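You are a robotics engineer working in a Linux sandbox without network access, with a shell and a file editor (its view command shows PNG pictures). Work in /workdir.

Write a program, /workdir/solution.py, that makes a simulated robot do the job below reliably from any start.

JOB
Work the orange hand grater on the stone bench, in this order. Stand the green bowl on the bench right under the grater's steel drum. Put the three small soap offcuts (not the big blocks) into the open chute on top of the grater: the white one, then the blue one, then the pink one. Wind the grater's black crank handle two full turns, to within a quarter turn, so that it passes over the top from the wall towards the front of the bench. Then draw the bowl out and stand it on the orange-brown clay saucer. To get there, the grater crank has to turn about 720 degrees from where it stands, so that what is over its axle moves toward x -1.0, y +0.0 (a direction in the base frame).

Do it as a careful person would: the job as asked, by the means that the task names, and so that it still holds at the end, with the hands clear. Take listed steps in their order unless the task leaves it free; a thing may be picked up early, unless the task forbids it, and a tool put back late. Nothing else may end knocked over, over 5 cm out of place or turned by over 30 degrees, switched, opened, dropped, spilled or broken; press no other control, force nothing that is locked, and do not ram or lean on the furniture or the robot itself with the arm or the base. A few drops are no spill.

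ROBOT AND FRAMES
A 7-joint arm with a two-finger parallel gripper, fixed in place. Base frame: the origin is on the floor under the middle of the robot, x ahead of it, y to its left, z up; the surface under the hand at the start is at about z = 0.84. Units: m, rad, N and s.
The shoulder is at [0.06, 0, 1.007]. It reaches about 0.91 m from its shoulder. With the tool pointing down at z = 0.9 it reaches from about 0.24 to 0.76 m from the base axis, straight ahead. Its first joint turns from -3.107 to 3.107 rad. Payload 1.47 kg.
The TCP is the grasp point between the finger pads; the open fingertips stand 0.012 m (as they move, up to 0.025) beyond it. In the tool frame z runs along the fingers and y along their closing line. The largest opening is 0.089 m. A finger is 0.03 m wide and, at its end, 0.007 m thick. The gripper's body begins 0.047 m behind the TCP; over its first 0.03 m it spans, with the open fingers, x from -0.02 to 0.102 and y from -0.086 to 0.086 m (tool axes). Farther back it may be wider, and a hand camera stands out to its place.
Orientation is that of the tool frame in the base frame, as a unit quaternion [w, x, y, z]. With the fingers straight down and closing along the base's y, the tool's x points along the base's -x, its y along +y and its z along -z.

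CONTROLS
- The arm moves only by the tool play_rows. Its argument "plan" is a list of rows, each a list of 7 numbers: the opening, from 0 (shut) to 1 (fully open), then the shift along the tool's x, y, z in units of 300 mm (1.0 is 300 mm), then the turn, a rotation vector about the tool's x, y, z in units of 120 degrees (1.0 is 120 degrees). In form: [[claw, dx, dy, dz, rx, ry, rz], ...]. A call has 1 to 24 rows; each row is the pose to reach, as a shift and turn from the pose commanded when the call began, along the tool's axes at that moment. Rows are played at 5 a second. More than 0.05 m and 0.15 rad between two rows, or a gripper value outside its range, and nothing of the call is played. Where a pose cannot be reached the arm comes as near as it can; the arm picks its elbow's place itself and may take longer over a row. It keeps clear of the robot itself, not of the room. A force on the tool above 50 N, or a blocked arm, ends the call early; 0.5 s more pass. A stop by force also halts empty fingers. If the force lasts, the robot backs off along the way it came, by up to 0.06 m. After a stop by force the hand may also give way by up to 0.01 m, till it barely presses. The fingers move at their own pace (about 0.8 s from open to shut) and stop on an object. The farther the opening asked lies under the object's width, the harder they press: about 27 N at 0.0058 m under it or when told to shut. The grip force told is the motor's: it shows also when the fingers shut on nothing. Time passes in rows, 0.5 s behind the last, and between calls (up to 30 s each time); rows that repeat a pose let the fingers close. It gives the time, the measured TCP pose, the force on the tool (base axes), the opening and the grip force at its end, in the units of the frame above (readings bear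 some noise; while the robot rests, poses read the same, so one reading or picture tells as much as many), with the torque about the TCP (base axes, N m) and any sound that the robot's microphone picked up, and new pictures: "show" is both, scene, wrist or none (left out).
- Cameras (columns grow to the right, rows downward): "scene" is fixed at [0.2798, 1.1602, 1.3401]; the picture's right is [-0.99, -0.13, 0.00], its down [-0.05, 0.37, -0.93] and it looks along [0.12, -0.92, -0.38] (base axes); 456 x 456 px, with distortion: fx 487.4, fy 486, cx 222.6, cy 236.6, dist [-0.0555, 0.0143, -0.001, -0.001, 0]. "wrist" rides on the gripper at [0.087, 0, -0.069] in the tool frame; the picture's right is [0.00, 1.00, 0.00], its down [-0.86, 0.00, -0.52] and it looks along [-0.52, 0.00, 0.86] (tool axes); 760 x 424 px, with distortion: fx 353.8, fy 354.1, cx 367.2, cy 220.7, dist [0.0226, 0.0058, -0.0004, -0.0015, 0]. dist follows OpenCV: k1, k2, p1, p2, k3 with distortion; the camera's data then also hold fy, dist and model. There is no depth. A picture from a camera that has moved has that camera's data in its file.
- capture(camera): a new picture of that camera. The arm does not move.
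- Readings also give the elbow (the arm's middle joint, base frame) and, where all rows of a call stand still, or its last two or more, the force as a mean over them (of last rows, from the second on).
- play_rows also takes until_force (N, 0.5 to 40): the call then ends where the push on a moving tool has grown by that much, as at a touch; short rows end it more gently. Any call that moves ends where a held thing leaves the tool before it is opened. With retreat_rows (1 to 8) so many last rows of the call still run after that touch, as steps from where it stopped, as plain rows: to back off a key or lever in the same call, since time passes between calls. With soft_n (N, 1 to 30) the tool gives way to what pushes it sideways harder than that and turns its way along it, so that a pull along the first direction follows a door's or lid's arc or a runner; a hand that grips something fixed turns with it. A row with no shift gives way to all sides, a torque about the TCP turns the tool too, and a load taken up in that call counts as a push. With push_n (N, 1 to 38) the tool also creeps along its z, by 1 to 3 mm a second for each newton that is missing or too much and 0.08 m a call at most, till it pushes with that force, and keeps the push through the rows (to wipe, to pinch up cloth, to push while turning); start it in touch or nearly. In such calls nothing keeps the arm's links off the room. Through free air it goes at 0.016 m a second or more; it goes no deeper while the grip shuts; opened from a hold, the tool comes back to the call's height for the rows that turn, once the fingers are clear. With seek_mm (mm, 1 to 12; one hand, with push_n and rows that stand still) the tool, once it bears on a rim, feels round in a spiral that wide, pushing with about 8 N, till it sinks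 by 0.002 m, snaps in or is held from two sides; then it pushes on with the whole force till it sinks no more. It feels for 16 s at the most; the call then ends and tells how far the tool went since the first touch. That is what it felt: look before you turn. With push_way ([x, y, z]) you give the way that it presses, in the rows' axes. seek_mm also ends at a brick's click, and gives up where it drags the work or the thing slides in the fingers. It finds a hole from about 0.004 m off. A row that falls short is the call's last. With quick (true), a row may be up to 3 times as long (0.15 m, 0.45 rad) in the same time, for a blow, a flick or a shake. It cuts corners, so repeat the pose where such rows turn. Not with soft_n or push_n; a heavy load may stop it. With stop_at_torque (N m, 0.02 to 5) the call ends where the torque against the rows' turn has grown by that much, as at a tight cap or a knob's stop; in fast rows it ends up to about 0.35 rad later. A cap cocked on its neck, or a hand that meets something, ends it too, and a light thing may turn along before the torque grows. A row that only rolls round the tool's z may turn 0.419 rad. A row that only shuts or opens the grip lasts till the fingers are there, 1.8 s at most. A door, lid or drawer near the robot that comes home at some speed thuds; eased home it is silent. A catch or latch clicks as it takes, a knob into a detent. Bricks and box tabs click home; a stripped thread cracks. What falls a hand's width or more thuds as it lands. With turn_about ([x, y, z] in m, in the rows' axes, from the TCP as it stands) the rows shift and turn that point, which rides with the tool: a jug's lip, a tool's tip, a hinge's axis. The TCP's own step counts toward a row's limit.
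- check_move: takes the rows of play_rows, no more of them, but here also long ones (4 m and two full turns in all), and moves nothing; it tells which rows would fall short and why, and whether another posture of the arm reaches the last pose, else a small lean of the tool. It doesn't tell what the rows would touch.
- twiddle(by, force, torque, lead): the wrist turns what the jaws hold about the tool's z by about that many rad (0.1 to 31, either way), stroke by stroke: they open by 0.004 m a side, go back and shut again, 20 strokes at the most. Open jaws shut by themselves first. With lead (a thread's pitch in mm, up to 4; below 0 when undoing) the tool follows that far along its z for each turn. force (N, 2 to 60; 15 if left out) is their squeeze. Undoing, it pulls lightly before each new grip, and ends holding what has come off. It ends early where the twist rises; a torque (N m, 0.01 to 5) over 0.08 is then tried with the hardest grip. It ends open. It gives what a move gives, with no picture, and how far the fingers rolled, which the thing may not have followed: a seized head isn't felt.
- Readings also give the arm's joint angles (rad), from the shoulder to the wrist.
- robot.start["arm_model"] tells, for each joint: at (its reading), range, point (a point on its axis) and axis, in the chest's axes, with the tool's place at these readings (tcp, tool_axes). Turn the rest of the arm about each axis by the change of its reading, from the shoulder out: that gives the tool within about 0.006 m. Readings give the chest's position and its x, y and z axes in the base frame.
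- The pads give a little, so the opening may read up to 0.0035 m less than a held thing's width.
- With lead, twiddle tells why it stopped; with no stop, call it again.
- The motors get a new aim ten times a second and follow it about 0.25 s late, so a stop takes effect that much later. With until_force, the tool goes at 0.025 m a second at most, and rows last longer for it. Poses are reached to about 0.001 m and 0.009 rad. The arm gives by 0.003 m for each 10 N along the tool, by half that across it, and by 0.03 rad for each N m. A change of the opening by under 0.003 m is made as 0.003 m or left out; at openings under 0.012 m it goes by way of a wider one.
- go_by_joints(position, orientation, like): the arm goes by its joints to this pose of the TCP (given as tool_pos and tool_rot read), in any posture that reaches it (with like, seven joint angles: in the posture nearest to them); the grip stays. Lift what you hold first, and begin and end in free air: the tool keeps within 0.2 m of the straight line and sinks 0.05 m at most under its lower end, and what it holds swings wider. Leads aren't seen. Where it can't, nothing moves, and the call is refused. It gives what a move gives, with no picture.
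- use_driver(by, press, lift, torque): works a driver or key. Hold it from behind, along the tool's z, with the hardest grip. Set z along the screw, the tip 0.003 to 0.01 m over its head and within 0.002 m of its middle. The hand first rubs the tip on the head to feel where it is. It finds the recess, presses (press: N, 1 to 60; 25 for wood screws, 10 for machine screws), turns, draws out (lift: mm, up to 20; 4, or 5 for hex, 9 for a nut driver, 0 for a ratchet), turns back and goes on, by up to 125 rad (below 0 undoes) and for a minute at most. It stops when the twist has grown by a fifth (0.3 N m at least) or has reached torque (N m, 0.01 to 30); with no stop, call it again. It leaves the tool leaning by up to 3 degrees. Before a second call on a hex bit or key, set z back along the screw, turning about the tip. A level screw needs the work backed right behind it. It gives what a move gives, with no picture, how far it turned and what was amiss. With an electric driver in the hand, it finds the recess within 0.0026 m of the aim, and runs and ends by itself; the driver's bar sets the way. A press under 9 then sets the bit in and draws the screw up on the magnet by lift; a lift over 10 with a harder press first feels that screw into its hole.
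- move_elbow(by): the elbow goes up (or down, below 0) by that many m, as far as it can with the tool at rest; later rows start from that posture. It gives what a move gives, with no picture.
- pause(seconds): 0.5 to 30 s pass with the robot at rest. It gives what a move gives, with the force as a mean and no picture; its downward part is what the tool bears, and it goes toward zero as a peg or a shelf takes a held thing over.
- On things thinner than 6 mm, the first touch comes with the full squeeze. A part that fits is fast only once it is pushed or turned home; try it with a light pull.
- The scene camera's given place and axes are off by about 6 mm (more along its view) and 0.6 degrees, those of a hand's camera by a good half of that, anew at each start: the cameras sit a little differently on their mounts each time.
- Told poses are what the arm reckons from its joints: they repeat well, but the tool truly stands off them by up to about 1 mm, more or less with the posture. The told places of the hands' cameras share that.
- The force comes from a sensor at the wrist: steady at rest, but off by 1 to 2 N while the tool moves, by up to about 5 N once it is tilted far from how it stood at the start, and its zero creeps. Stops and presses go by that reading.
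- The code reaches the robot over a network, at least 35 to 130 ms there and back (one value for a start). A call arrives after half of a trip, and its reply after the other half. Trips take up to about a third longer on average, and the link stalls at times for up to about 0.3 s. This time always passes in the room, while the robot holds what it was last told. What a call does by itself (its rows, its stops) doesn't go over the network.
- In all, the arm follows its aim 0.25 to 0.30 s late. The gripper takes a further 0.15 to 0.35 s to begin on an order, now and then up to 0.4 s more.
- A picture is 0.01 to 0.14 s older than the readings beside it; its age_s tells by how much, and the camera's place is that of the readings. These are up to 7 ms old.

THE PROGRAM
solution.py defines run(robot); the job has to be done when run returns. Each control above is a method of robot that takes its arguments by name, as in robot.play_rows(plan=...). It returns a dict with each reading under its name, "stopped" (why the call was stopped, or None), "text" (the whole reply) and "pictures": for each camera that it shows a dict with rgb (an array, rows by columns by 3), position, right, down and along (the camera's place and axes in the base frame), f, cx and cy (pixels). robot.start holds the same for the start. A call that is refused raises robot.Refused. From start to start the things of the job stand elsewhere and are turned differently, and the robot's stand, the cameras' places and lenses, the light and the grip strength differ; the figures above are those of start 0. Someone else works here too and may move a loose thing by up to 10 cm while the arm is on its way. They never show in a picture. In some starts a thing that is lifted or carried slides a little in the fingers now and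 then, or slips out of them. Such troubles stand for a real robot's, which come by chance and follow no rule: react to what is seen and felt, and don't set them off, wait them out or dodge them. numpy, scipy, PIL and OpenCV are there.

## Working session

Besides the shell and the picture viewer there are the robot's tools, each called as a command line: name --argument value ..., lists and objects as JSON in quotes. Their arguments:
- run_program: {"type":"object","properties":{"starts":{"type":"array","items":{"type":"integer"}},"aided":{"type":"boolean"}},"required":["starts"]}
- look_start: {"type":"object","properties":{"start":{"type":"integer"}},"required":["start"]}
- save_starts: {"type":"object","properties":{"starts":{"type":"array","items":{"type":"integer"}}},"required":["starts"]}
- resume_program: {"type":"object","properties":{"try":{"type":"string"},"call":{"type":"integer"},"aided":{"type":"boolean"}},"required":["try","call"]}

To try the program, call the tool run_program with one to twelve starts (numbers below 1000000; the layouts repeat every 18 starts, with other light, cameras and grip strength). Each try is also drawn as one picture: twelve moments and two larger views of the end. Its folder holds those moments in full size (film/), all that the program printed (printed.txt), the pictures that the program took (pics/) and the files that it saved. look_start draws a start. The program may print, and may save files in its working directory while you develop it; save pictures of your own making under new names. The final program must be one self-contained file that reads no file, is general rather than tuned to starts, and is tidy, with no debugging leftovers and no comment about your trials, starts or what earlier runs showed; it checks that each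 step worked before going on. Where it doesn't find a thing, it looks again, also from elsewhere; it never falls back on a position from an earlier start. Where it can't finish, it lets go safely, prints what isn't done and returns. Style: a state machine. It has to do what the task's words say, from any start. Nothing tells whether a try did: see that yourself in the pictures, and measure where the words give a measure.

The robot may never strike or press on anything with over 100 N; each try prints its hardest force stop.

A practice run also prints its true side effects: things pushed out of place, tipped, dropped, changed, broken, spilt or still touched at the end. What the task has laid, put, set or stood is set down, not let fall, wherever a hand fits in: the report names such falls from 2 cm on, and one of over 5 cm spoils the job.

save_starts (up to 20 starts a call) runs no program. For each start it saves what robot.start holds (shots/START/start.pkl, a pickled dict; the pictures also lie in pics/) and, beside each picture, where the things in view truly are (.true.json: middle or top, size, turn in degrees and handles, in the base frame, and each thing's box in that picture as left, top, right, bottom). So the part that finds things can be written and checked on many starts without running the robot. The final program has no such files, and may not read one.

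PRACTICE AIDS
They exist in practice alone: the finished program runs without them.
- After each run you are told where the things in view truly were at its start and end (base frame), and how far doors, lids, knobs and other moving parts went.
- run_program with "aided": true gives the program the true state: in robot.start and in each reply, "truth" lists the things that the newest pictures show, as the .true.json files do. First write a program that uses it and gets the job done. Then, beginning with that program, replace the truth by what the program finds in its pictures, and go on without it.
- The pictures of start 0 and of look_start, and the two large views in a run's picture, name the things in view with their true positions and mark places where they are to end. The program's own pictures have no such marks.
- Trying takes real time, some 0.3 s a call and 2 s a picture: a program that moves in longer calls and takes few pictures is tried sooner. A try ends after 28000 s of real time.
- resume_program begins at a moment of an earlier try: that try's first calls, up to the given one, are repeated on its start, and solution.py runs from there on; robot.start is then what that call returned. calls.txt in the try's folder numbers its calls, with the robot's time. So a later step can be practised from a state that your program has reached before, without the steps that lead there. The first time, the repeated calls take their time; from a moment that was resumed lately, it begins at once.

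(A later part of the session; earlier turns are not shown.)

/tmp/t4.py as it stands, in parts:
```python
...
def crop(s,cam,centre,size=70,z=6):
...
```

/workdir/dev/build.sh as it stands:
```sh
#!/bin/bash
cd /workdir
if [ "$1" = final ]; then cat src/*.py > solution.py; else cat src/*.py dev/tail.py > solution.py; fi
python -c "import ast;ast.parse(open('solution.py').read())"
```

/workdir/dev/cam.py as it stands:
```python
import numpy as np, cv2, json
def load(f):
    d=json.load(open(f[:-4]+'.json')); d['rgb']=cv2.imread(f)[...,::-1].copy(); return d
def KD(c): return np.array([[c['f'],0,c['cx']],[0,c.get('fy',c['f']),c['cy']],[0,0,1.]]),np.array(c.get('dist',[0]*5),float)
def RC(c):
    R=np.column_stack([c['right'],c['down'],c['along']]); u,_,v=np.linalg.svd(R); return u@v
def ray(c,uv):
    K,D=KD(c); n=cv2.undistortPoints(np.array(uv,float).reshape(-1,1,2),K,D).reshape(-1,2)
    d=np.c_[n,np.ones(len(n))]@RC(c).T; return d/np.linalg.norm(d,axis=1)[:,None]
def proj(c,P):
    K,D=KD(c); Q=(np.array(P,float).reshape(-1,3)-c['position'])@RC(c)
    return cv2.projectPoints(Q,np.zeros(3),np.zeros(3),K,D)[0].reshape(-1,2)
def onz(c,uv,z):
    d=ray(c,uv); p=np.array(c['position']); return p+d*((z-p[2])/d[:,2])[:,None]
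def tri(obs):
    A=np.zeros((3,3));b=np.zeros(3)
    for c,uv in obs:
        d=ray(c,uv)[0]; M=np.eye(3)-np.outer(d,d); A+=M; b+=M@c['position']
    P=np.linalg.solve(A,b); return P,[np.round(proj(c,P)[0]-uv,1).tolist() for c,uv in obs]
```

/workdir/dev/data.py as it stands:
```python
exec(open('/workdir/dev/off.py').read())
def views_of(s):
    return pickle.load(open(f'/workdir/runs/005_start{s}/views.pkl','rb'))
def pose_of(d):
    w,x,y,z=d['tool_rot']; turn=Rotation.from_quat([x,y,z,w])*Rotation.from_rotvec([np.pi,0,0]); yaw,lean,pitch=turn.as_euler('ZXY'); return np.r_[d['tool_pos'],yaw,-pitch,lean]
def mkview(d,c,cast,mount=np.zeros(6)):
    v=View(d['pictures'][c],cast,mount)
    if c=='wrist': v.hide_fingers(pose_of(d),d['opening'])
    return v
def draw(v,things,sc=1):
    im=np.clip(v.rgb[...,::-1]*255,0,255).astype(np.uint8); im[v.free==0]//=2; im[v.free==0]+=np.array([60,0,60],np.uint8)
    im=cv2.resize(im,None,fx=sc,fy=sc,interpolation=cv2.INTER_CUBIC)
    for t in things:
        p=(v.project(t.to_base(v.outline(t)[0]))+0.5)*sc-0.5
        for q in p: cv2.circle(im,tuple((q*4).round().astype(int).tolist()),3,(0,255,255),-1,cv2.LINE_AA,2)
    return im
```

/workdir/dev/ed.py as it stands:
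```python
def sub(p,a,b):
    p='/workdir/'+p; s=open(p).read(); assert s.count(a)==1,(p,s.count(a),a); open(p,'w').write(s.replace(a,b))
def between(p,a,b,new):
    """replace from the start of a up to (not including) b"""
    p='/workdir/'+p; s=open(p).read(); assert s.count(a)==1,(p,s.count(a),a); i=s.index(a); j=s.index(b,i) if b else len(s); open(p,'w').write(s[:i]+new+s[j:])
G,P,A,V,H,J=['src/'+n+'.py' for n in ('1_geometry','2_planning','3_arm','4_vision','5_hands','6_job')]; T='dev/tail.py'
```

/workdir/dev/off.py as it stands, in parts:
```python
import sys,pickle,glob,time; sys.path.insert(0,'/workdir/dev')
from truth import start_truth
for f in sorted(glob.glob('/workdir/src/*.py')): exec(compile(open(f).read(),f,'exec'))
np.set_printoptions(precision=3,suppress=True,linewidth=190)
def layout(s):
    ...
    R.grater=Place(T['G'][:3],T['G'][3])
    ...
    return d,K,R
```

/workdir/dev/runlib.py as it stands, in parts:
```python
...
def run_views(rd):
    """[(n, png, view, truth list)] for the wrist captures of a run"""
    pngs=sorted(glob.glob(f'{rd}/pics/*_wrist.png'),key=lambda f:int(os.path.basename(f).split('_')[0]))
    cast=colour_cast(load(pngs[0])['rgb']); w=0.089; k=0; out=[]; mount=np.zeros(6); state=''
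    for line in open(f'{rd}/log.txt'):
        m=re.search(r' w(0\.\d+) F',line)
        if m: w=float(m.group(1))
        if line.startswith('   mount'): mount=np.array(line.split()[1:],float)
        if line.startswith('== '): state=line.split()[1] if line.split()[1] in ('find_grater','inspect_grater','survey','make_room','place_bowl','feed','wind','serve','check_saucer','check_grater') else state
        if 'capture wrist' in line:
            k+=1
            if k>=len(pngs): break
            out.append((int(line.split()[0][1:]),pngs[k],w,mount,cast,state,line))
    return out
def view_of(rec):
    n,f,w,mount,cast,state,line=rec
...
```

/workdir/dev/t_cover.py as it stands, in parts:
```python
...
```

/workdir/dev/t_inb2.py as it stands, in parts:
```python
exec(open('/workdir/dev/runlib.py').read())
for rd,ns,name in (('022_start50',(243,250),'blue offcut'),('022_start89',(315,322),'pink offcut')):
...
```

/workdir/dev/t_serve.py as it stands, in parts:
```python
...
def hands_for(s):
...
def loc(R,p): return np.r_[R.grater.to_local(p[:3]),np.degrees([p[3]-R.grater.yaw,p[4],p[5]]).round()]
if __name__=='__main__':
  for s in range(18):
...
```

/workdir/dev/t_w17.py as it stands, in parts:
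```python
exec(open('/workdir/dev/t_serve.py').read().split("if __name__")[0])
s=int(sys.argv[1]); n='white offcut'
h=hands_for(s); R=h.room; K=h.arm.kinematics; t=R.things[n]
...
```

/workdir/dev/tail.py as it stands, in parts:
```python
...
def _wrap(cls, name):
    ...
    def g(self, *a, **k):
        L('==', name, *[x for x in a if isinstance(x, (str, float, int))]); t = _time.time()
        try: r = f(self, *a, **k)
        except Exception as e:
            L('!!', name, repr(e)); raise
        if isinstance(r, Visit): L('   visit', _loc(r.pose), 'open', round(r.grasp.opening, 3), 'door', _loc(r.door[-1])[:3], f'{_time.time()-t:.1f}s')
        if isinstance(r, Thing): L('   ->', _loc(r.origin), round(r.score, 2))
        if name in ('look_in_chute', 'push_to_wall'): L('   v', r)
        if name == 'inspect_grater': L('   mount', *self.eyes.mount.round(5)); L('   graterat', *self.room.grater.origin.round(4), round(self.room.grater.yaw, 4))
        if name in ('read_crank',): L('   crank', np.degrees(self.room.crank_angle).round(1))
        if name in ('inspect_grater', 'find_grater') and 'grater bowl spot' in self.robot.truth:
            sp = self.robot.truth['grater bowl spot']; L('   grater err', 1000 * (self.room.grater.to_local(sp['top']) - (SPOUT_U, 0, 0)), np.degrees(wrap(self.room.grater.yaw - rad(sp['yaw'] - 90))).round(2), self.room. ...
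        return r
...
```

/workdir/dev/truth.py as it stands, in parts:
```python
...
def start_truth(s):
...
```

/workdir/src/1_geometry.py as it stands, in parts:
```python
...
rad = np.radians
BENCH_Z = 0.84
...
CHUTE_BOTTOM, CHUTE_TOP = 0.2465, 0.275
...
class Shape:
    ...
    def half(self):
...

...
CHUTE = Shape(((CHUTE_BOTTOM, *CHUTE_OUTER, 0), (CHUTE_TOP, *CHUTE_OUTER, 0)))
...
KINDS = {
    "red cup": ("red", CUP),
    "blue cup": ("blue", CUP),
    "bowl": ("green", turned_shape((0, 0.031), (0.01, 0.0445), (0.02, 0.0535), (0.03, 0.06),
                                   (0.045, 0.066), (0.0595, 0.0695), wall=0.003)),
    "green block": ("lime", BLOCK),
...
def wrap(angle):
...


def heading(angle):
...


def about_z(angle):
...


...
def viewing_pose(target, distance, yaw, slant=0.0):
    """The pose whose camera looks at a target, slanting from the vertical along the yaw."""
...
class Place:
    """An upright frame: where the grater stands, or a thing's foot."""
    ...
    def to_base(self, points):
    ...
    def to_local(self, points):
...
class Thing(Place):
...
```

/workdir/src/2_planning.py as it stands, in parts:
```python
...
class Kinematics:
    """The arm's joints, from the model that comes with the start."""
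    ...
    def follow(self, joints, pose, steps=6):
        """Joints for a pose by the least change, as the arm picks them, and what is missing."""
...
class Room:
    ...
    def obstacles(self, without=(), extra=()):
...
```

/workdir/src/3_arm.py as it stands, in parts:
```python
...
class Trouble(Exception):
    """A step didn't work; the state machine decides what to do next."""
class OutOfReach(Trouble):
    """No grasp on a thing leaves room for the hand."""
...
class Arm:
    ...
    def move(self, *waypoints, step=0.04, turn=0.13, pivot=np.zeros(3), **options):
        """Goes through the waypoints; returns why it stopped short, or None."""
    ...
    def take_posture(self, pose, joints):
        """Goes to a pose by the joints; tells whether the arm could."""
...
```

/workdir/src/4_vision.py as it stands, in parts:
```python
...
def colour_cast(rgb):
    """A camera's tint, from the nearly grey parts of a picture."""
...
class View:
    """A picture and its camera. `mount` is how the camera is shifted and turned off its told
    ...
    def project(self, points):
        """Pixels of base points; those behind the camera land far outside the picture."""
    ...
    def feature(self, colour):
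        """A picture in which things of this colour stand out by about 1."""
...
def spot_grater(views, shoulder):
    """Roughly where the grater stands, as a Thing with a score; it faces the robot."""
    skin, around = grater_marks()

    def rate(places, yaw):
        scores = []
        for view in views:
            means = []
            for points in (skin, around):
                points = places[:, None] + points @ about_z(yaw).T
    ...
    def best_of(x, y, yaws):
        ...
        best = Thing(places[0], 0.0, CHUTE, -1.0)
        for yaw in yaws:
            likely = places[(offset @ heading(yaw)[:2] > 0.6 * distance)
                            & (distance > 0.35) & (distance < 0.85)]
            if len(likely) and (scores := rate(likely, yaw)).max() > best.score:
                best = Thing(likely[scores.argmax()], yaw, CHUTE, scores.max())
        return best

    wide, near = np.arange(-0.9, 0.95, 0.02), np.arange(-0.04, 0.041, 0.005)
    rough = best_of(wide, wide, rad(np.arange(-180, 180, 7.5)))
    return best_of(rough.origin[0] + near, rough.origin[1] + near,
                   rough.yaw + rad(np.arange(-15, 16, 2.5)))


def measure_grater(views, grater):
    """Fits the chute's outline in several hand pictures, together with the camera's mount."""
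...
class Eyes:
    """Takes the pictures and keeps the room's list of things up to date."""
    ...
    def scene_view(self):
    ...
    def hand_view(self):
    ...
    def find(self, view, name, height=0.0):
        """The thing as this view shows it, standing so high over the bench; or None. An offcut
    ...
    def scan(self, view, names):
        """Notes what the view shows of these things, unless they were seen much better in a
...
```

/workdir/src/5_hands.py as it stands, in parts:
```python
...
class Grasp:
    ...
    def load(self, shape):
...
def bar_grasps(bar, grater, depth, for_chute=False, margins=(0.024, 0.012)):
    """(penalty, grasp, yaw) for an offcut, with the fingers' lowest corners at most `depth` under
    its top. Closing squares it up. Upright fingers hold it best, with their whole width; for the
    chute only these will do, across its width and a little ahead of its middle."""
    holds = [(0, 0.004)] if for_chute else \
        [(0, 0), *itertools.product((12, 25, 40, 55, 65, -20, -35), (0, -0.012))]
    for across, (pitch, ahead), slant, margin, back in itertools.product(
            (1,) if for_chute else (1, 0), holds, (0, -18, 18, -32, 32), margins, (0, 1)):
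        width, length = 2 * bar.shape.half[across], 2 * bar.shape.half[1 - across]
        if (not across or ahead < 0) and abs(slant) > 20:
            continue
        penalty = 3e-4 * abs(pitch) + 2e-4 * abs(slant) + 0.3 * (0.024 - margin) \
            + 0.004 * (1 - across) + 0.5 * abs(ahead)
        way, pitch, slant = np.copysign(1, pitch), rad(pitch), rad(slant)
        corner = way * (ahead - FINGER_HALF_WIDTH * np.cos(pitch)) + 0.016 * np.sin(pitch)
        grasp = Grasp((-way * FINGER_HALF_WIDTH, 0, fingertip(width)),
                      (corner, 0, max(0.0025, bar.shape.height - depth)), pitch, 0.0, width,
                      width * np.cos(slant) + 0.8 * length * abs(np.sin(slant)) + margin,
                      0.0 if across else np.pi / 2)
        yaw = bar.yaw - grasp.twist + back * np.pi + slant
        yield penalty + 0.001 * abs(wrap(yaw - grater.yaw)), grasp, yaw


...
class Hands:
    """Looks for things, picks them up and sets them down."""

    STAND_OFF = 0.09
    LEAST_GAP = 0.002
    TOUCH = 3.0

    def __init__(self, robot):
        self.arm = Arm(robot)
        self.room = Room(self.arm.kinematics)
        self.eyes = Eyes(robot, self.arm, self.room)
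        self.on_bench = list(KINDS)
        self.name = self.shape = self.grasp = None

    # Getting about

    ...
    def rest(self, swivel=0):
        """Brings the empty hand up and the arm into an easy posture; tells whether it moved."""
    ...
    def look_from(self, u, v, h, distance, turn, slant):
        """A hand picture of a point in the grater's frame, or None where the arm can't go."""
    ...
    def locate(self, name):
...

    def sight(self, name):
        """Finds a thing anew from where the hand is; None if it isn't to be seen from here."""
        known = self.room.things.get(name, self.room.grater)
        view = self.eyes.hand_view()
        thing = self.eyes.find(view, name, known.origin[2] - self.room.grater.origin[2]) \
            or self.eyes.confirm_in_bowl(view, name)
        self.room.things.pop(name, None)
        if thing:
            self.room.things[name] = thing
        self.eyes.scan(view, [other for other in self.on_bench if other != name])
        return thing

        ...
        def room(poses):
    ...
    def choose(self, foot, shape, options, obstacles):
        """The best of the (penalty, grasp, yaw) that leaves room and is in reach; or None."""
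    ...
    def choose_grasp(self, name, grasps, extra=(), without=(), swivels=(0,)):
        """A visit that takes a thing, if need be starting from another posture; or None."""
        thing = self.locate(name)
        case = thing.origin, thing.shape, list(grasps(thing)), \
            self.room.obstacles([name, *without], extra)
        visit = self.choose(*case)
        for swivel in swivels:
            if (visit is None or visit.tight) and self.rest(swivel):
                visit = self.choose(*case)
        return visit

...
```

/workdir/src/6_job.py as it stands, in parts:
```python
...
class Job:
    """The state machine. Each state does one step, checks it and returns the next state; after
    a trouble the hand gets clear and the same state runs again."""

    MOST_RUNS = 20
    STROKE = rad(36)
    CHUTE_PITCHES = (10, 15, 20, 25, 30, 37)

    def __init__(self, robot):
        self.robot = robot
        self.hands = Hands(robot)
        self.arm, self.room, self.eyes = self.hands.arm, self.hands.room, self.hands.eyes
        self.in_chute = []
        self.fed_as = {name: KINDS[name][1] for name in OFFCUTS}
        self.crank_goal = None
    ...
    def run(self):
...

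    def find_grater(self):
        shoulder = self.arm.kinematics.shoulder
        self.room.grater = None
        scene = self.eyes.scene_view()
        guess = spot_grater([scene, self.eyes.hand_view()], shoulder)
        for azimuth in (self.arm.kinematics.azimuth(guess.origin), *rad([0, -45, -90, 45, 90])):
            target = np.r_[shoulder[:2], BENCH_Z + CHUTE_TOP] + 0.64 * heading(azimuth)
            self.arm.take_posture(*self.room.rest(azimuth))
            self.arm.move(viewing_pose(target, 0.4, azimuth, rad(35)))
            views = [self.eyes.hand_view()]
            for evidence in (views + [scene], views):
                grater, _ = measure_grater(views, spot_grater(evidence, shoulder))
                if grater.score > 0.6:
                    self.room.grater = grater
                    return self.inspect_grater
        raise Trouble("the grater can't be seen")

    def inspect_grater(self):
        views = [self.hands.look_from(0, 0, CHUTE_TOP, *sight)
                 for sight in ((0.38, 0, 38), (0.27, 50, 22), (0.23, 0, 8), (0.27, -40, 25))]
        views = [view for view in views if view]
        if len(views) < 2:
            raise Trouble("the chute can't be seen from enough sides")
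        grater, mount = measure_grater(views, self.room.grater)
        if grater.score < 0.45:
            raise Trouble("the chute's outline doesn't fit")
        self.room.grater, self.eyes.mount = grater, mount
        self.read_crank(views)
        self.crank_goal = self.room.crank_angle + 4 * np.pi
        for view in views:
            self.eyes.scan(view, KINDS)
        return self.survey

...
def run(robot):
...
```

```bash
cd /workdir && cat > dev/t_1025.py <<'EOF'
exec(open('/workdir/dev/runlib.py').read())
exec(open('/workdir/dev/t_serve.py').read().split("if __name__")[0].split('\n',1)[1])
rd='runs/025_start1025'
pngs=sorted(glob.glob(f'{rd}/pics/*_wrist.png'))
cast=colour_cast(load(pngs[0])['rgb'])
h=hands_for(1025); R=h.room; true=R.things['white offcut']; G=R.grater
V=lambda k,m=np.zeros(6): view_of((0,pngs[k],0.089,m,cast,'',''))
g,mount=measure_grater([V(k) for k in (3,4,5,6)],Thing(G.origin,G.yaw,CHUTE))
print('grater err',G.to_local(g.origin),np.degrees(g.yaw-G.yaw),g.score,mount)
R.grater=g
e=Eyes.__new__(Eyes); e.room=R; e.tumbled=set(); del R.things['white offcut']
for k in range(3,14):
    v=V(k,mount); t=e.find(v,'white offcut'); e.scan(v,KINDS)
    print(pngs[k][-13:], t and (g.to_local(t.origin),np.degrees(wrap(2*(t.yaw-g.yaw))/2).round(),round(t.score,2)))
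for n,t in R.things.items(): print(n,g.to_local(t.origin),np.degrees(wrap(2*(t.yaw-g.yaw))/2).round(),round(t.score,2))
EOF
python dev/t_1025.py
```

```text
grater err [ 0.001 -0.    -0.   ] -0.06495718121070122 0.69921875 [ 0.002 -0.001 -0.002  0.001  0.004 -0.   ]
008_wrist.png (array([0.044, 0.217, 0.   ]), np.float64(-18.0), np.float64(0.98))
011_wrist.png (array([0.043, 0.216, 0.   ]), np.float64(-25.0), np.float64(0.95))
013_wrist.png (array([0.044, 0.216, 0.   ]), np.float64(-20.0), np.float64(0.98))
016_wrist.png None
021_wrist.png (array([0.044, 0.219, 0.   ]), np.float64(-19.0), np.float64(0.91))
024_wrist.png (array([0.042, 0.219, 0.   ]), np.float64(-23.0), np.float64(0.96))
027_wrist.png None
031_wrist.png None
043_wrist.png None
055_wrist.png None
067_wrist.png None
bowl [-0.306 -0.064  0.   ] 48.0 1.0
saucer [-0.261  0.185  0.   ] 47.0 0.99
blue offcut [-0.211 -0.293  0.   ] -58.0 1.0
pink offcut [-0.147 -0.362  0.   ] -8.0 0.92
red cup [-0.308 -0.31   0.   ] 45.0 1.0
blue cup [-0.287 -0.416  0.   ] 54.0 0.79
white offcut [0.042 0.219 0.   ] -23.0 0.96
green block [-0.311  0.346  0.   ] 2.0 1.0
white block [-0.307  0.53   0.   ] -89.0 0.72
```

```bash
cd /workdir && cat > /tmp/e.py <<'EOF'
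exec(open('/workdir/dev/ed.py').read())
sub(H,'''        [(0, 0), *itertools.product((12, 25, 40, 55, 65, -20, -35), (0, -0.012))]
    for across, (pitch, ahead), slant, margin, back in itertools.product(
            (1,) if for_chute else (1, 0), holds, (0, -18, 18, -32, 32), margins, (0, 1)):
        width, length = 2 * bar.shape.half[across], 2 * bar.shape.half[1 - across]
        if (not across or ahead < 0) and abs(slant) > 20:
            continue
''','''        [(0, 0), (0, -0.008), (0, 0.008),
         *itertools.product((12, 25, 40, 55, 65, -20, -35), (0, -0.012))]
    for across, (pitch, ahead), slant, margin, back in itertools.product(
            (1,) if for_chute else (1, 0), holds, (0, -9, 9, -18, 18, -32, 32), margins, (0, 1)):
        width, length = 2 * bar.shape.half[across], 2 * bar.shape.half[1 - across]
        if (not across or abs(ahead) > 0.005) and abs(slant) > 20:
            continue
''')
sub(H,'''    def sight(self, name):''','''    def look_closer(self, name):
        """Measures a thing anew from close by, where the arm can get there."""
        u, v, _ = self.room.grater.to_local(self.room.things[name].origin)
        for slant, turn in itertools.product((10, 30, 50), (0, -30, 30)):
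            if view := self.look_from(u, v, 0, 0.24, turn, slant):
                self.eyes.scan(view, [name])
                return

    def sight(self, name):''')
sub(H,'''            thing = self.locate(name)
            visit = self.choose_grasp(name, grasps, swivels=(0, 1, -1, 0))
            if visit is None:
                raise OutOfReach(name)
            grasp = visit.grasp
''','''            visit = self.choose_grasp(name, grasps, swivels=self.SWIVELS)
            if visit is None:
                self.look_closer(name)
                visit = self.choose_grasp(name, grasps, swivels=self.SWIVELS)
            if visit is None:
                raise OutOfReach(name)
            thing, grasp = self.room.things[name], visit.grasp
''')
sub(H,'''    TOUCH = 3.0
''','''    TOUCH = 3.0
    SWIVELS = (0, 1, -1, 0)
''')
EOF
python /tmp/e.py
cat > dev/t_w17b.py <<'EOF'
exec(open('/workdir/dev/t_serve.py').read().split("if __name__")[0])
h=hands_for(1025); R=h.room; K=h.arm.kinematics; n='white offcut'; t0=R.things[n]; obs=R.obstacles([n])
for dv in (-0.003,0,0.003,0.006,0.009):
    out=[]
    for dy in (-9,-4,0,4,9):
        t=Thing(t0.origin+about_z(R.grater.yaw)@(-0.002,dv,0),t0.yaw+rad(dy),t0.shape); v=None; a=time.time()
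        for sw in (0,1,-1):
            rp,j=R.rest(swivel=sw); h.arm.joints=K.follow(j,rp,20)[0]
            v=h.choose(t.origin,t.shape,list(bar_grasps(t,R.grater,0.02)),obs)
            if v and not v.tight: break
        out.append('NONE' if v is None else f"{loc(R,v.pose)[3]:.0f}/{loc(R,v.pose)[4]:.0f} off{1000*(loc(R,v.pose)[1]-0.214-dv):.0f} sw{sw}{'T' if v.tight else ''} {time.time()-a:.0f}s")
    print(dv,out)
EOF
python dev/t_w17b.py; sed -n 1,60p runs/025_start1016/calls.txt | awk '{printf "%s:%s ",$1,$4}'; ls runs/025_start1016/pics/*.png | head -30 | xargs -n1 basename | tr '\n' ' '
```

```text
-0.003 ['-102/0 off-8 sw-1 6s', '-97/0 off-8 sw-1 6s', '87/0 off8 sw1 6s', '-89/0 off8 sw1 8s', '96/0 off-8 sw1 8s']
0 ['-102/0 off-8 sw-1 3s', '-97/0 off-8 sw-1 4s', '87/0 off0 sw1 4s', '-89/0 off-8 sw-1 7s', '87/0 off0 sw1 7s']
0.003 ['-102/0 off-8 sw-1 3s', '-97/0 off-8 sw-1 4s', '87/0 off0 sw1 5s', '91/0 off0 sw1 5s', '87/0 off0 sw1 7s']
0.006 ['-102/0 off-8 sw-1 3s', '-97/0 off-8 sw-1 3s', '-93/0 off-8 sw-1 4s', '91/0 off0 sw0 1s', '-93/0 off-8 sw-1 6s']
0.009 ['NONE', '-97/0 off-8 sw-1 3s', '87/0 off-8 sw1 2s', '91/0 off-8 sw1 3s', '87/0 off-8 sw1 3s']
1:capture 2:capture 3:go_by_joints 4:play_rows 5:capture 6:go_by_joints 7:play_rows 8:capture 9:go_by_joints 10:play_rows 11:capture 12:go_by_joints 13:play_rows 14:capture 15:go_by_joints 16:play_rows 17:capture 18:go_by_joints 19:play_rows 20:capture 21:play_rows 22:capture 23:capture 24:go_by_joints 25:play_rows 26:capture 27:play_rows 28:capture 29:play_rows 30:capture 31:play_rows 32:capture 33:play_rows 34:capture 35:play_rows 36:go_by_joints 37:play_rows 38:capture 39:play_rows 40:capture 41:play_rows 42:capture 43:play_rows 44:capture 45:play_rows 46:play_rows 47:capture 48:play_rows 49:play_rows 50:play_rows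 51:play_rows 52:play_rows 53:play_rows 54:play_rows 55:play_rows 56:play_rows 57:play_rows 58:play_rows 59:capture 60:play_rows 000_scene.png 000_wrist.png 001_scene.png 002_wrist.png 006_wrist.png 010_wrist.png 014_wrist.png 018_wrist.png 022_wrist.png 026_wrist.png 029_scene.png 030_wrist.png 034_wrist.png 036_wrist.png 038_wrist.png 041_wrist.png 043_wrist.png 048_wrist.png 051_wrist.png 054_wrist.png 056_wrist.png 060_wrist.png 076_wrist.png 080_wrist.png 093_wrist.png 096_wrist.png 099_wrist.png 109_wrist.png 111_wrist.png 114_wrist.png 
```

```bash
cd /workdir && cat > dev/t_1016.py <<'EOF'
exec(open('/workdir/dev/runlib.py').read())
from PIL import Image
rd='runs/025_start1016/pics/'
d=pickle.load(open('shots/1016/start.pkl','rb')); K=Kinematics(d); T=start_truth(8); G=Place(T['G'][:3],T['G'][3])
cw=colour_cast(load(rd+'000_wrist.png')['rgb']); cs=colour_cast(load(rd+'000_scene.png')['rgb']); print(cw,cs)
W=lambda n: view_of((0,rd+n+'_wrist.png',0.089,np.zeros(6),cw,'',''))
S=View(load(rd+'001_scene.png'),cs)
show=lambda t: (G.to_local(t.origin),np.degrees(wrap(t.yaw-G.yaw)).round(1),round(t.score,2))
print('guess',show(spot_grater([S,W('002')],K.shoulder)))
ims=[]
for n in ('006','010','034'):
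    for ev in (0,1):
        v=W(n); sp=spot_grater([v,S] if ev==0 else [v],K.shoulder); g,m=measure_grater([v],sp); print(n,ev,show(sp),show(g),m)
    ims.append(draw(v,[g])); ims.append(cv2.cvtColor((255*v.feature('orange')).astype(np.uint8),cv2.COLOR_GRAY2BGR))
cv2.imwrite('/tmp/show.png',np.vstack([np.hstack(ims[i:i+2]) for i in (0,2,4)]))
EOF
python dev/t_1016.py
```

```text
[1.085 1.026 0.888] [1.037 1.023 0.938]
guess (array([-0.361, -0.46 ,  0.   ]), np.float64(-27.5), np.float64(0.52))
006 0 (array([-0.021,  0.01 ,  0.   ]), np.float64(2.5), np.float64(0.46)) (array([-0.021,  0.01 ,  0.   ]), np.float64(2.5), 0.0) [0. 0. 0. 0. 0. 0.]
006 1 (array([-0.336, -0.87 ,  0.   ]), np.float64(-120.0), np.float64(0.65)) (array([-0.336, -0.87 ,  0.   ]), np.float64(-120.0), 0.0) [ 0.     0.001  0.004 -0.002 -0.001  0.001]
010 0 (array([-0.006, -0.01 ,  0.   ]), np.float64(-2.5), np.float64(0.71)) (array([-0.004,  0.002,  0.   ]), np.float64(-0.4), np.float64(0.52)) [ 0.     0.001  0.002 -0.001  0.001 -0.   ]
010 1 (array([-0.071, -0.43 ,  0.   ]), np.float64(-50.0), np.float64(0.71)) (array([-0.071, -0.43 ,  0.   ]), np.float64(-50.0), 0.0) [0. 0. 0. 0. 0. 0.]
034 0 (array([-0.011,  0.   ,  0.   ]), np.float64(-2.5), np.float64(0.74)) (array([-0.006, -0.   ,  0.   ]), np.float64(-0.3), np.float64(0.78)) [-0.     0.001  0.004 -0.002 -0.     0.   ]
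034 1 (array([-0.001,  0.   ,  0.   ]), np.float64(-5.0), np.float64(0.83)) (array([-0.006, -0.   ,  0.   ]), np.float64(-0.3), np.float64(0.78)) [-0.     0.001  0.005 -0.002 -0.     0.   ]
```

View /tmp/show.png

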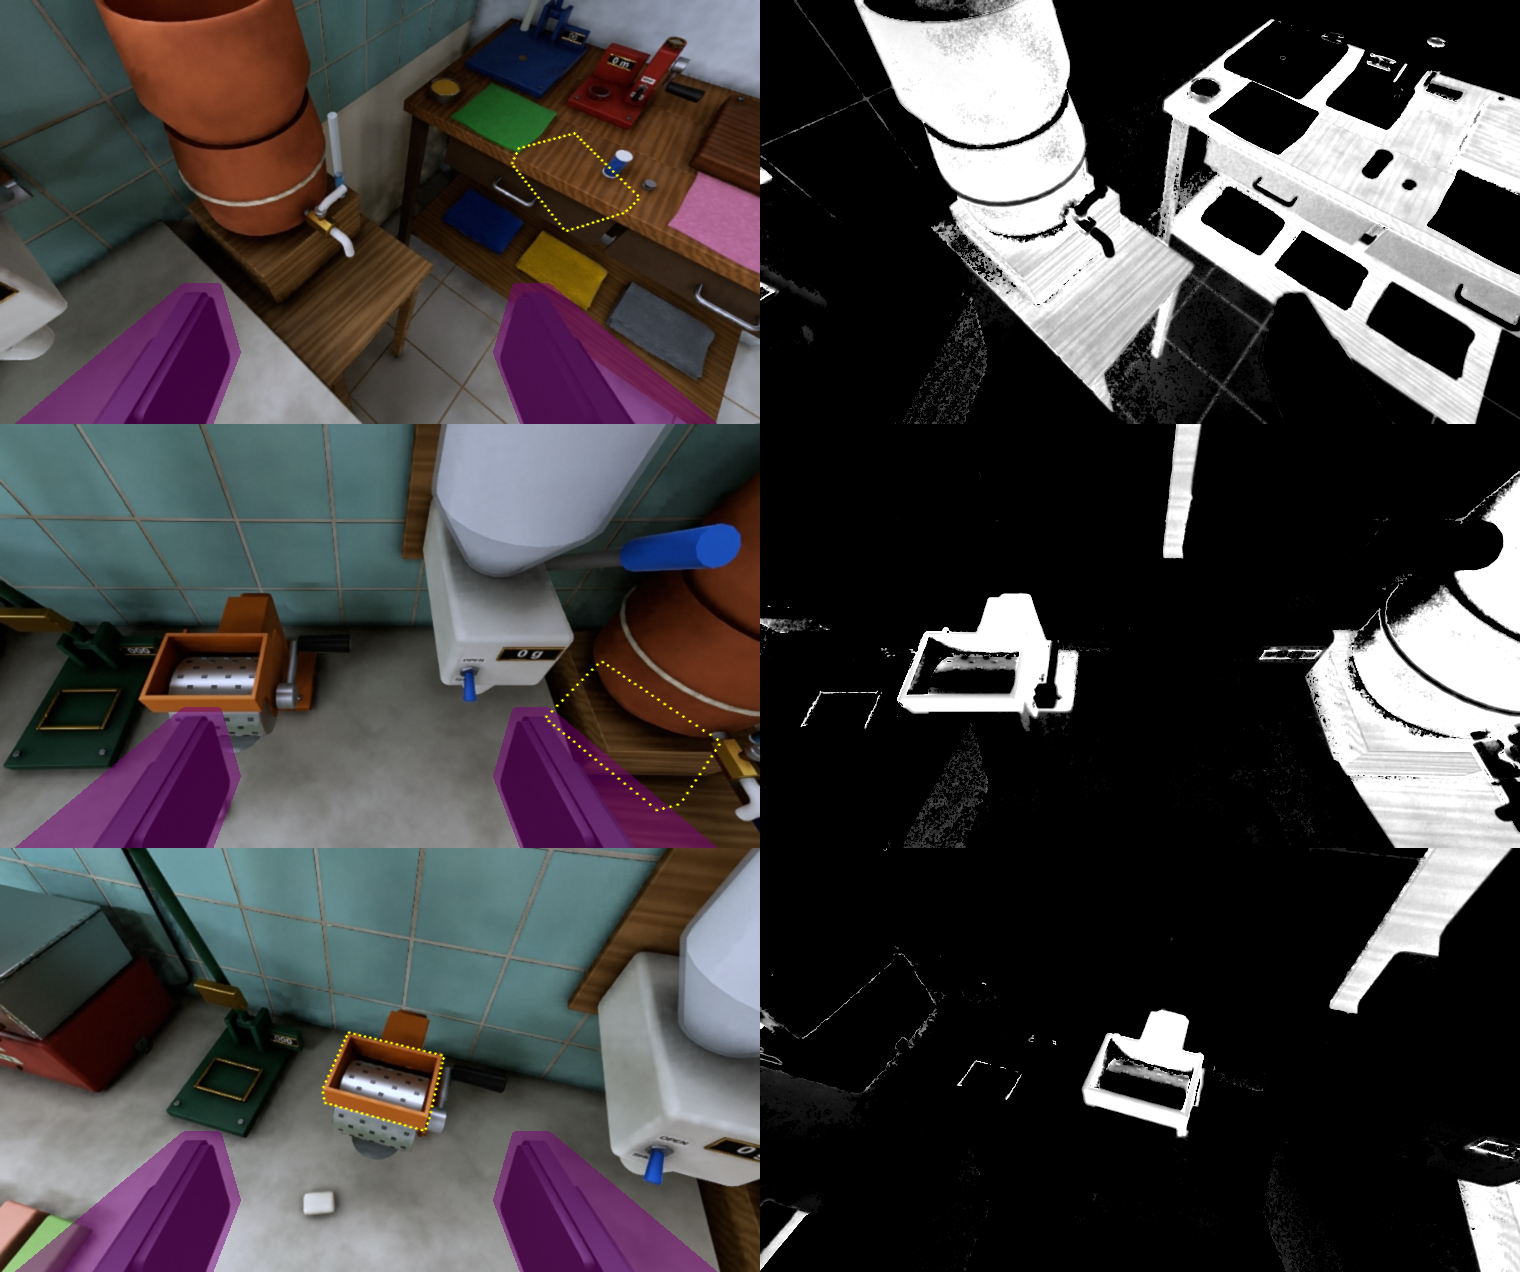

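```bash
cd /workdir && cat > /tmp/e.py <<'EOF'
exec(open('/workdir/dev/ed.py').read())
between(J,'''    def find_grater(self):''','''    def inspect_grater(self):''','''    def find_grater(self):
        """Looks where the latest pictures suggest the grater, or else further round."""
        kinematics, shoulder = self.arm.kinematics, self.arm.kinematics.shoulder
        self.room.grater, tried = None, []
        scene = self.eyes.scene_view()
        guess = spot_grater([scene, self.eyes.hand_view()], shoulder)
        while untried := [way for way in (kinematics.azimuth(guess.origin), *self.WAYS_TO_LOOK)
                          if all(abs(way - old) > rad(8) for old in tried)]:
            azimuth = untried[0]
            tried.append(azimuth)
            target = np.r_[shoulder[:2], BENCH_Z + CHUTE_TOP] + 0.64 * heading(azimuth)
            self.arm.take_posture(*self.room.rest(azimuth))
            self.arm.move(viewing_pose(target, 0.4, azimuth, rad(35)))
            view = self.eyes.hand_view()
            guess = spot_grater([scene, view], shoulder)
            for rough in (guess, spot_grater([view], shoulder)):
                grater, _ = measure_grater([view], rough)
                if grater.score > 0.6:
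                    self.room.grater = grater
                    return self.inspect_grater
        raise Trouble("the grater can't be seen")

''')
sub(J,'''    STROKE = rad(36)
''','''    WAYS_TO_LOOK = rad([0, -35, 35, -70, 70])
    STROKE = rad(36)
''')
sub(V,'''    """Roughly where the grater stands, as a Thing with a score; it faces the robot."""''','''    """Roughly where the grater stands, as a Thing with a score; it is ahead of the robot and
    faces it."""''')
sub(V,'''    wide, near = np.arange(-0.9, 0.95, 0.02), np.arange(-0.04, 0.041, 0.005)
    rough = best_of(wide, wide, rad(np.arange(-180, 180, 7.5)))
''','''    wide, near = np.arange(-0.9, 0.95, 0.02), np.arange(-0.04, 0.041, 0.005)
    rough = best_of(wide[wide > shoulder[0]], wide, rad(np.arange(-180, 180, 7.5)))
''')
EOF
python /tmp/e.py; sed -n 60,135p runs/025_start1016/calls.txt | awk '{printf "%s:%s:%s ",$1,$2,substr($4,1,1)}'; python - <<'EOF'
from PIL import Image
import numpy as np,glob
fs=sorted(glob.glob('/workdir/runs/025_start1016/pics/*_wrist.png'))
print([f[-13:-10] for f in fs])
sel=[f for f in fs if 93<=int(f[-13:-10])<=160][:8]
print(sel)
ims=[np.array(Image.open(f).convert('RGB')) for f in sel]
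Image.fromarray(np.vstack([np.hstack(ims[i:i+2]) for i in range(0,8,2)])).resize((1140,1272)).save('/tmp/show.png')
EOF
```

```text
60:121.7:p 61:125.6:p 62:125.7:c 63:128.3:p 64:131.3:p 65:133.0:p 66:134.2:p 67:136.8:p 68:140.0:p 69:142.5:p 70:144.4:p 71:145.6:p 72:146.5:p 73:146.6:c 74:151.9:p 75:151.9:c 76:158.2:p 77:159.6:p 78:159.6:c 79:161.5:p 80:164.5:p 81:166.4:p 82:168.2:p 83:171.9:p 84:176.7:p 85:178.2:p 86:178.3:c 87:179.3:p 88:179.4:c 89:181.0:p 90:181.0:c 91:182.9:p 92:182.9:c 93:188.0:p 94:191.7:p 95:191.7:c 96:195.1:p 97:198.1:p 98:199.8:p 99:201.0:p 100:207.0:p 101:209.0:p 102:209.9:p 103:215.4:p 104:216.6:p 105:218.3:p 106:219.1:p 107:220.8:p 108:220.9:c 109:221.9:p 110:226.5:p 111:231.3:p 112:232.1:p 113:233.2:p 114:235.6:p 115:236.9:g 116:236.9:c 117:240.1:p 118:242.2:p 119:242.3:c 120:244.0:p 121:246.9:p 122:248.5:p 123:249.6:p 124:254.4:p 125:255.3:p 126:257.1:p 127:261.1:p 128:262.5:p 129:264.1:p 130:264.1:c 131:265.1:p 132:265.2:c 133:266.6:p 134:266.6:c 135:268.5:p ['000', '002', '006', '010', '014', '018', '022', '026', '030', '034', '036', '038', '041', '043', '048', '051', '054', '056', '060', '076', '080', '093', '096', '099', '109', '111', '114', '116', '120', '135', '144', '147', '160', '162', '164', '166', '169', '177', '181', '195', '197', '213', '221', '224', '238', '242', '243', '247', '249', '344', '347', '349', '352', '358', '366', '367']
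['/workdir/runs/025_start1016/pics/093_wrist.png', '/workdir/runs/025_start1016/pics/096_wrist.png', '/workdir/runs/025_start1016/pics/099_wrist.png', '/workdir/runs/025_start1016/pics/109_wrist.png', '/workdir/runs/025_start1016/pics/111_wrist.png', '/workdir/runs/025_start1016/pics/114_wrist.png', '/workdir/runs/025_start1016/pics/116_wrist.png', '/workdir/runs/025_start1016/pics/120_wrist.png']
```

View /tmp/show.png

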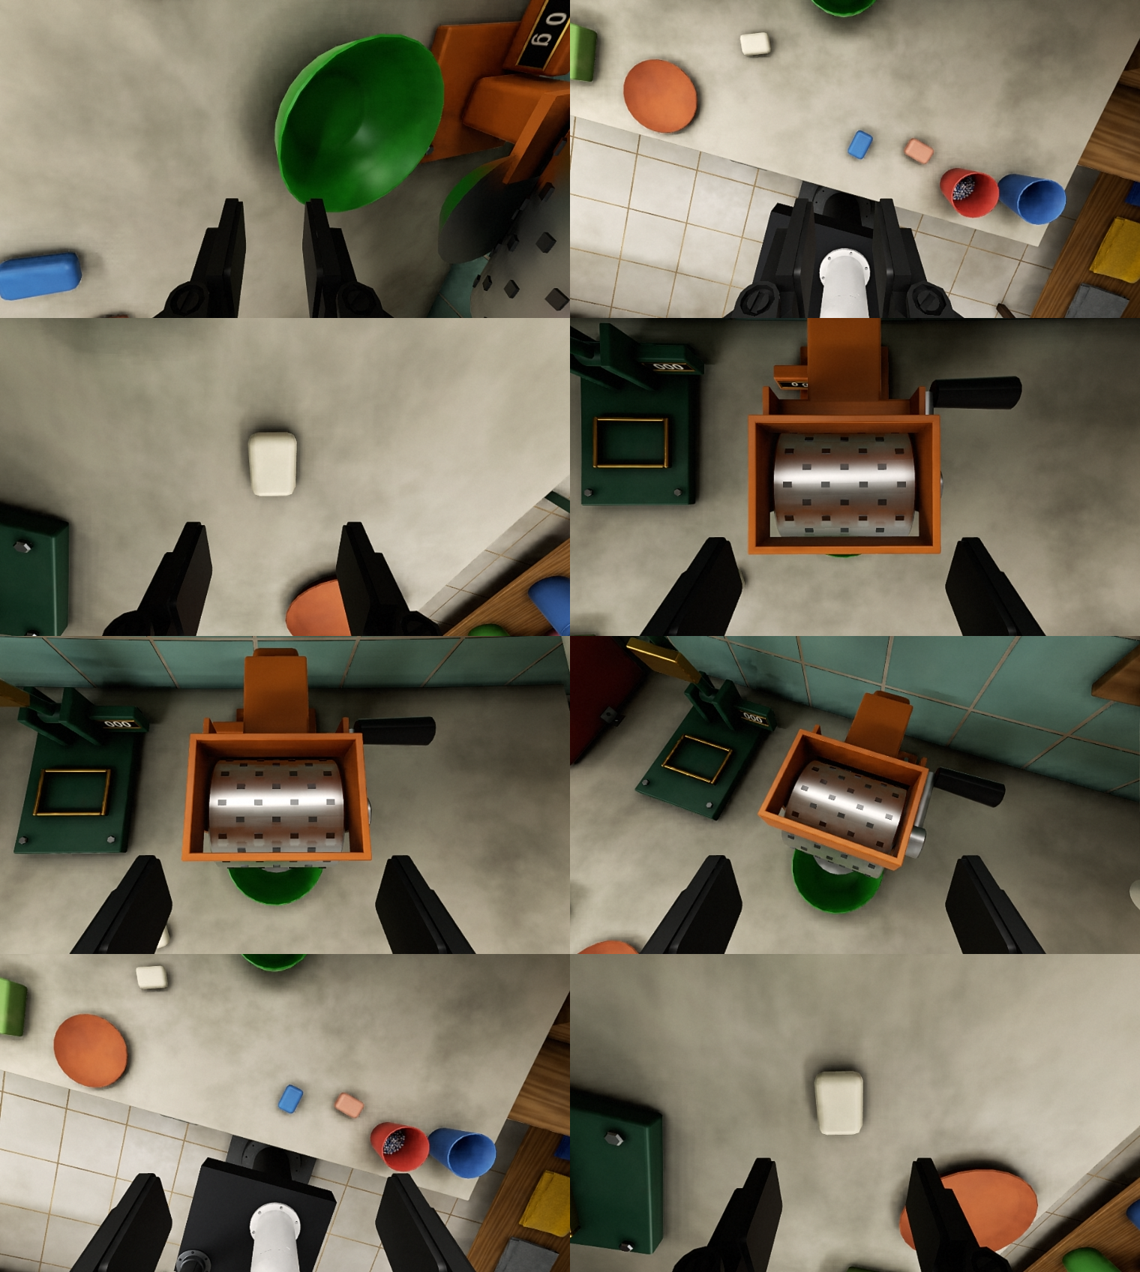

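```bash
cd /workdir && cat > dev/t_1016b.py <<'EOF'
exec(open('/workdir/dev/runlib.py').read())
rd='runs/025_start1016/pics/'
d,K,R=layout(8); R.things={}; G=R.grater
cw=colour_cast(load(rd+'000_wrist.png')['rgb'])
e=Eyes.__new__(Eyes); e.room=R; e.tumbled=set()
for n in ('096','099','116','120'):
    v=view_of((0,rd+n+'_wrist.png',0.058,np.zeros(6),cw,'',''))
    for name in ('white offcut','saucer'):
        t=e.find(v,name); print(n,name,t and (G.to_local(t.origin),np.degrees(wrap(2*(t.yaw-G.yaw))/2).round(),round(t.score,2)))
EOF
python dev/t_1016b.py; for s in 1014 1018 1020 1021 1016; do ls runs/025_start$s/pics/*_wrist.png | wc -l; done
```

```text
096 white offcut (array([-0.173,  0.126,  0.   ]), np.float64(-69.0), np.float64(1.0))
096 saucer (array([-0.31 ,  0.267,  0.   ]), np.float64(0.0), np.float64(1.0))
099 white offcut (array([-0.171,  0.125,  0.   ]), np.float64(-68.0), np.float64(1.0))
099 saucer None
116 white offcut (array([-0.158,  0.187,  0.   ]), np.float64(-71.0), np.float64(1.0))
116 saucer (array([-0.311,  0.266,  0.   ]), np.float64(0.0), np.float64(1.0))
120 white offcut (array([-0.155,  0.188,  0.   ]), np.float64(-70.0), np.float64(1.0))
120 saucer None
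40
35
35
45
56
```

save_starts --starts '[2000,2001,2002,2003,2004,2005,2006,2007,2008,2009,2010,2011,2012,2013,2014,2015,2016,2017]'

```text
shots/2000: start.pkl, pics/000_scene.true.json, pics/000_wrist.true.json
shots/2001: start.pkl, pics/000_scene.true.json, pics/000_wrist.true.json
shots/2002: start.pkl, pics/000_scene.true.json, pics/000_wrist.true.json
shots/2003: start.pkl, pics/000_scene.true.json, pics/000_wrist.true.json
shots/2004: start.pkl, pics/000_scene.true.json, pics/000_wrist.true.json
shots/2005: start.pkl, pics/000_scene.true.json, pics/000_wrist.true.json
shots/2006: start.pkl, pics/000_scene.true.json, pics/000_wrist.true.json
shots/2007: start.pkl, pics/000_scene.true.json, pics/000_wrist.true.json
shots/2008: start.pkl, pics/000_scene.true.json, pics/000_wrist.true.json
shots/2009: start.pkl, pics/000_scene.true.json, pics/000_wrist.true.json
shots/2010: start.pkl, pics/000_scene.true.json, pics/000_wrist.true.json
shots/2011: start.pkl, pics/000_scene.true.json, pics/000_wrist.true.json
shots/2012: start.pkl, pics/000_scene.true.json, pics/000_wrist.true.json
shots/2013: start.pkl, pics/000_scene.true.json, pics/000_wrist.true.json
shots/2014: start.pkl, pics/000_scene.true.json, pics/000_wrist.true.json
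shots/2015: start.pkl, pics/000_scene.true.json, pics/000_wrist.true.json
shots/2016: start.pkl, pics/000_scene.true.json, pics/000_wrist.true.json
shots/2017: start.pkl, pics/000_scene.true.json, pics/000_wrist.true.json
```

```bash
cd /workdir && cat > dev/t_guess.py <<'EOF'
exec(open('/workdir/dev/data.py').read())
out=[]
for s in [*range(18),*range(2000,2018),1025,1016,89,71]:
    d=pickle.load(open(f'shots/{s}/start.pkl','rb')); K=Kinematics(d); T=start_truth(s%18)
    vs=[mkview(d,c,colour_cast(d['pictures'][c]['rgb'])) for c in ('scene','wrist')]
    g=spot_grater(vs,K.shoulder); out.append(f"{s}:{np.degrees(K.azimuth(g.origin)-K.azimuth(T['G'][:3])):.0f}")
print(*out)
EOF
python dev/t_guess.py
cat > dev/t_chute.py <<'EOF'
"""The last picture of the chute from above, for each run."""
exec(open('/workdir/dev/runlib.py').read())
from PIL import Image, ImageDraw
ims=[]
for rd in sys.argv[1:]:
    s=int(rd.split('start')[-1]); T=start_truth(s%18); G=Place(T['G'][:3],T['G'][3]); best=None
    for f in sorted(glob.glob(f'{rd}/pics/*_wrist.png'),key=lambda f:int(os.path.basename(f).split('_')[0])):
        j=json.load(open(f[:-3]+'json')); p=G.to_local(j['position'])
        if abs(p[0])<0.12 and abs(p[1])<0.13 and p[2]>0.4: best=f
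    c=load(best); v=View(c,np.ones(3,np.float32)); x,y=v.project(G.to_base([(0,-0.02,0.26)]))[0]
    im=Image.open(best).convert('RGB').crop((int(x-130),int(y-90),int(x+130),int(y+90))); ImageDraw.Draw(im).text((3,3),f'{s} {os.path.basename(best)[:3]}',fill='yellow'); ims.append(np.array(im))
while len(ims)%4: ims.append(ims[0]*0)
Image.fromarray(np.vstack([np.hstack(ims[i:i+4]) for i in range(0,len(ims),4)])).save('/tmp/show.png')
EOF
python dev/t_chute.py runs/025_start10{14,18,20,21,16}
```

```text
0:0 1:0 2:0 3:-0 4:-1 5:-0 6:9 7:0 8:-2 9:-0 10:1 11:3 12:0 13:0 14:-2 15:2 16:2 17:-0 2000:0 2001:-0 2002:2 2003:1 2004:1 2005:0 2006:11 2007:0 2008:1 2009:-1 2010:11 2011:-3 2012:-1 2013:10 2014:-4 2015:0 2016:6 2017:-8 1025:0 1016:-64 89:0 71:1
```

View /tmp/show.png

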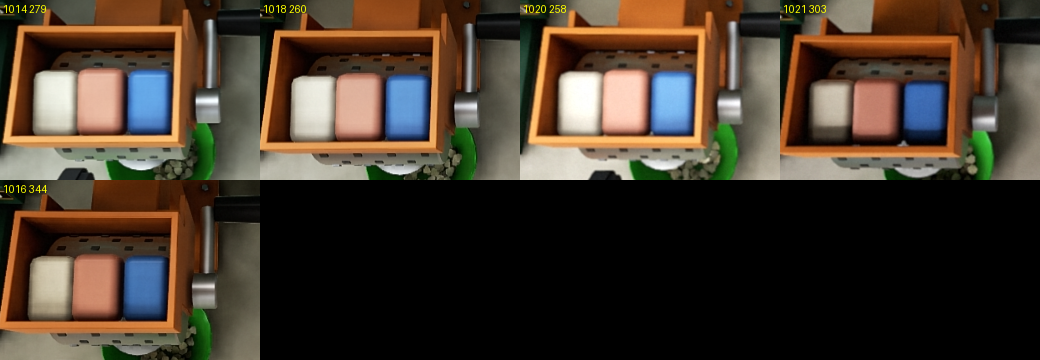

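```bash
cd /workdir && awk 'length>100 {print FILENAME": "FNR": "length}' src/*.py; python dev/t_cover.py; dev/build.sh
```

```text
0 whit STAGE [-0.108  0.366] [-3. 12.] 0.7s | blue direct 40 | pink direct 143
1 whit STAGE [-0.059  0.313] [ 6. 12.] 1.3s | blue direct -3 | pink direct -12
2 whit direct 19 | blue direct 101 | pink direct 78
3 whit direct 15 | blue direct -19 | pink direct 7
4 whit STAGE [-0.077  0.102] [37. 25.] 1.0s | blue direct 84 | pink direct 63
5 whit STAGE [-0.128  0.008] [-61.  12.] 1.2s | blue direct 57 | pink direct 42
6 whit STAGE [-0.054  0.147] [129. -20.] 5.9s | blue direct -16 | pink direct 71
7 whit direct -7 | blue direct 18 | pink direct -7
8 whit STAGE [-0.097  0.071] [112. -20.] 1.1s | blue direct -10 | pink direct 77
9 whit direct -37 | blue direct -67 | pink STAGE [0.021 0.052] [-58.  65.] 1.0s
10 whit STAGE [-0.095 -0.01 ] [-97. -35.] 1.2s | blue direct -48 | pink direct 107
11 whit direct 39 | blue direct -57 | pink STAGE [-0.039 -0.285] [-130.  -35.] 1.1s
12 whit direct 88 | blue direct 123 | pink STAGE [-0.109 -0.012] [128. -20.] 1.1s
13 whit STAGE [-0.09  -0.049] [-103.  -20.] 1.1s | blue direct -3 | pink direct -52
14 whit direct 37 | blue direct 50 | pink direct -7
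15 whit STAGE [-0.186  0.289] [45. 12.] 0.7s | blue direct -9 | pink STAGE [-0.046 -0.392] [-137.  -20.] 1.1s
16 whit direct 4 | blue direct 9 | pink direct 73
17 whit STAGE [0.046 0.214] [87.  0.] 2.3s | blue direct -40 | pink direct -6
```

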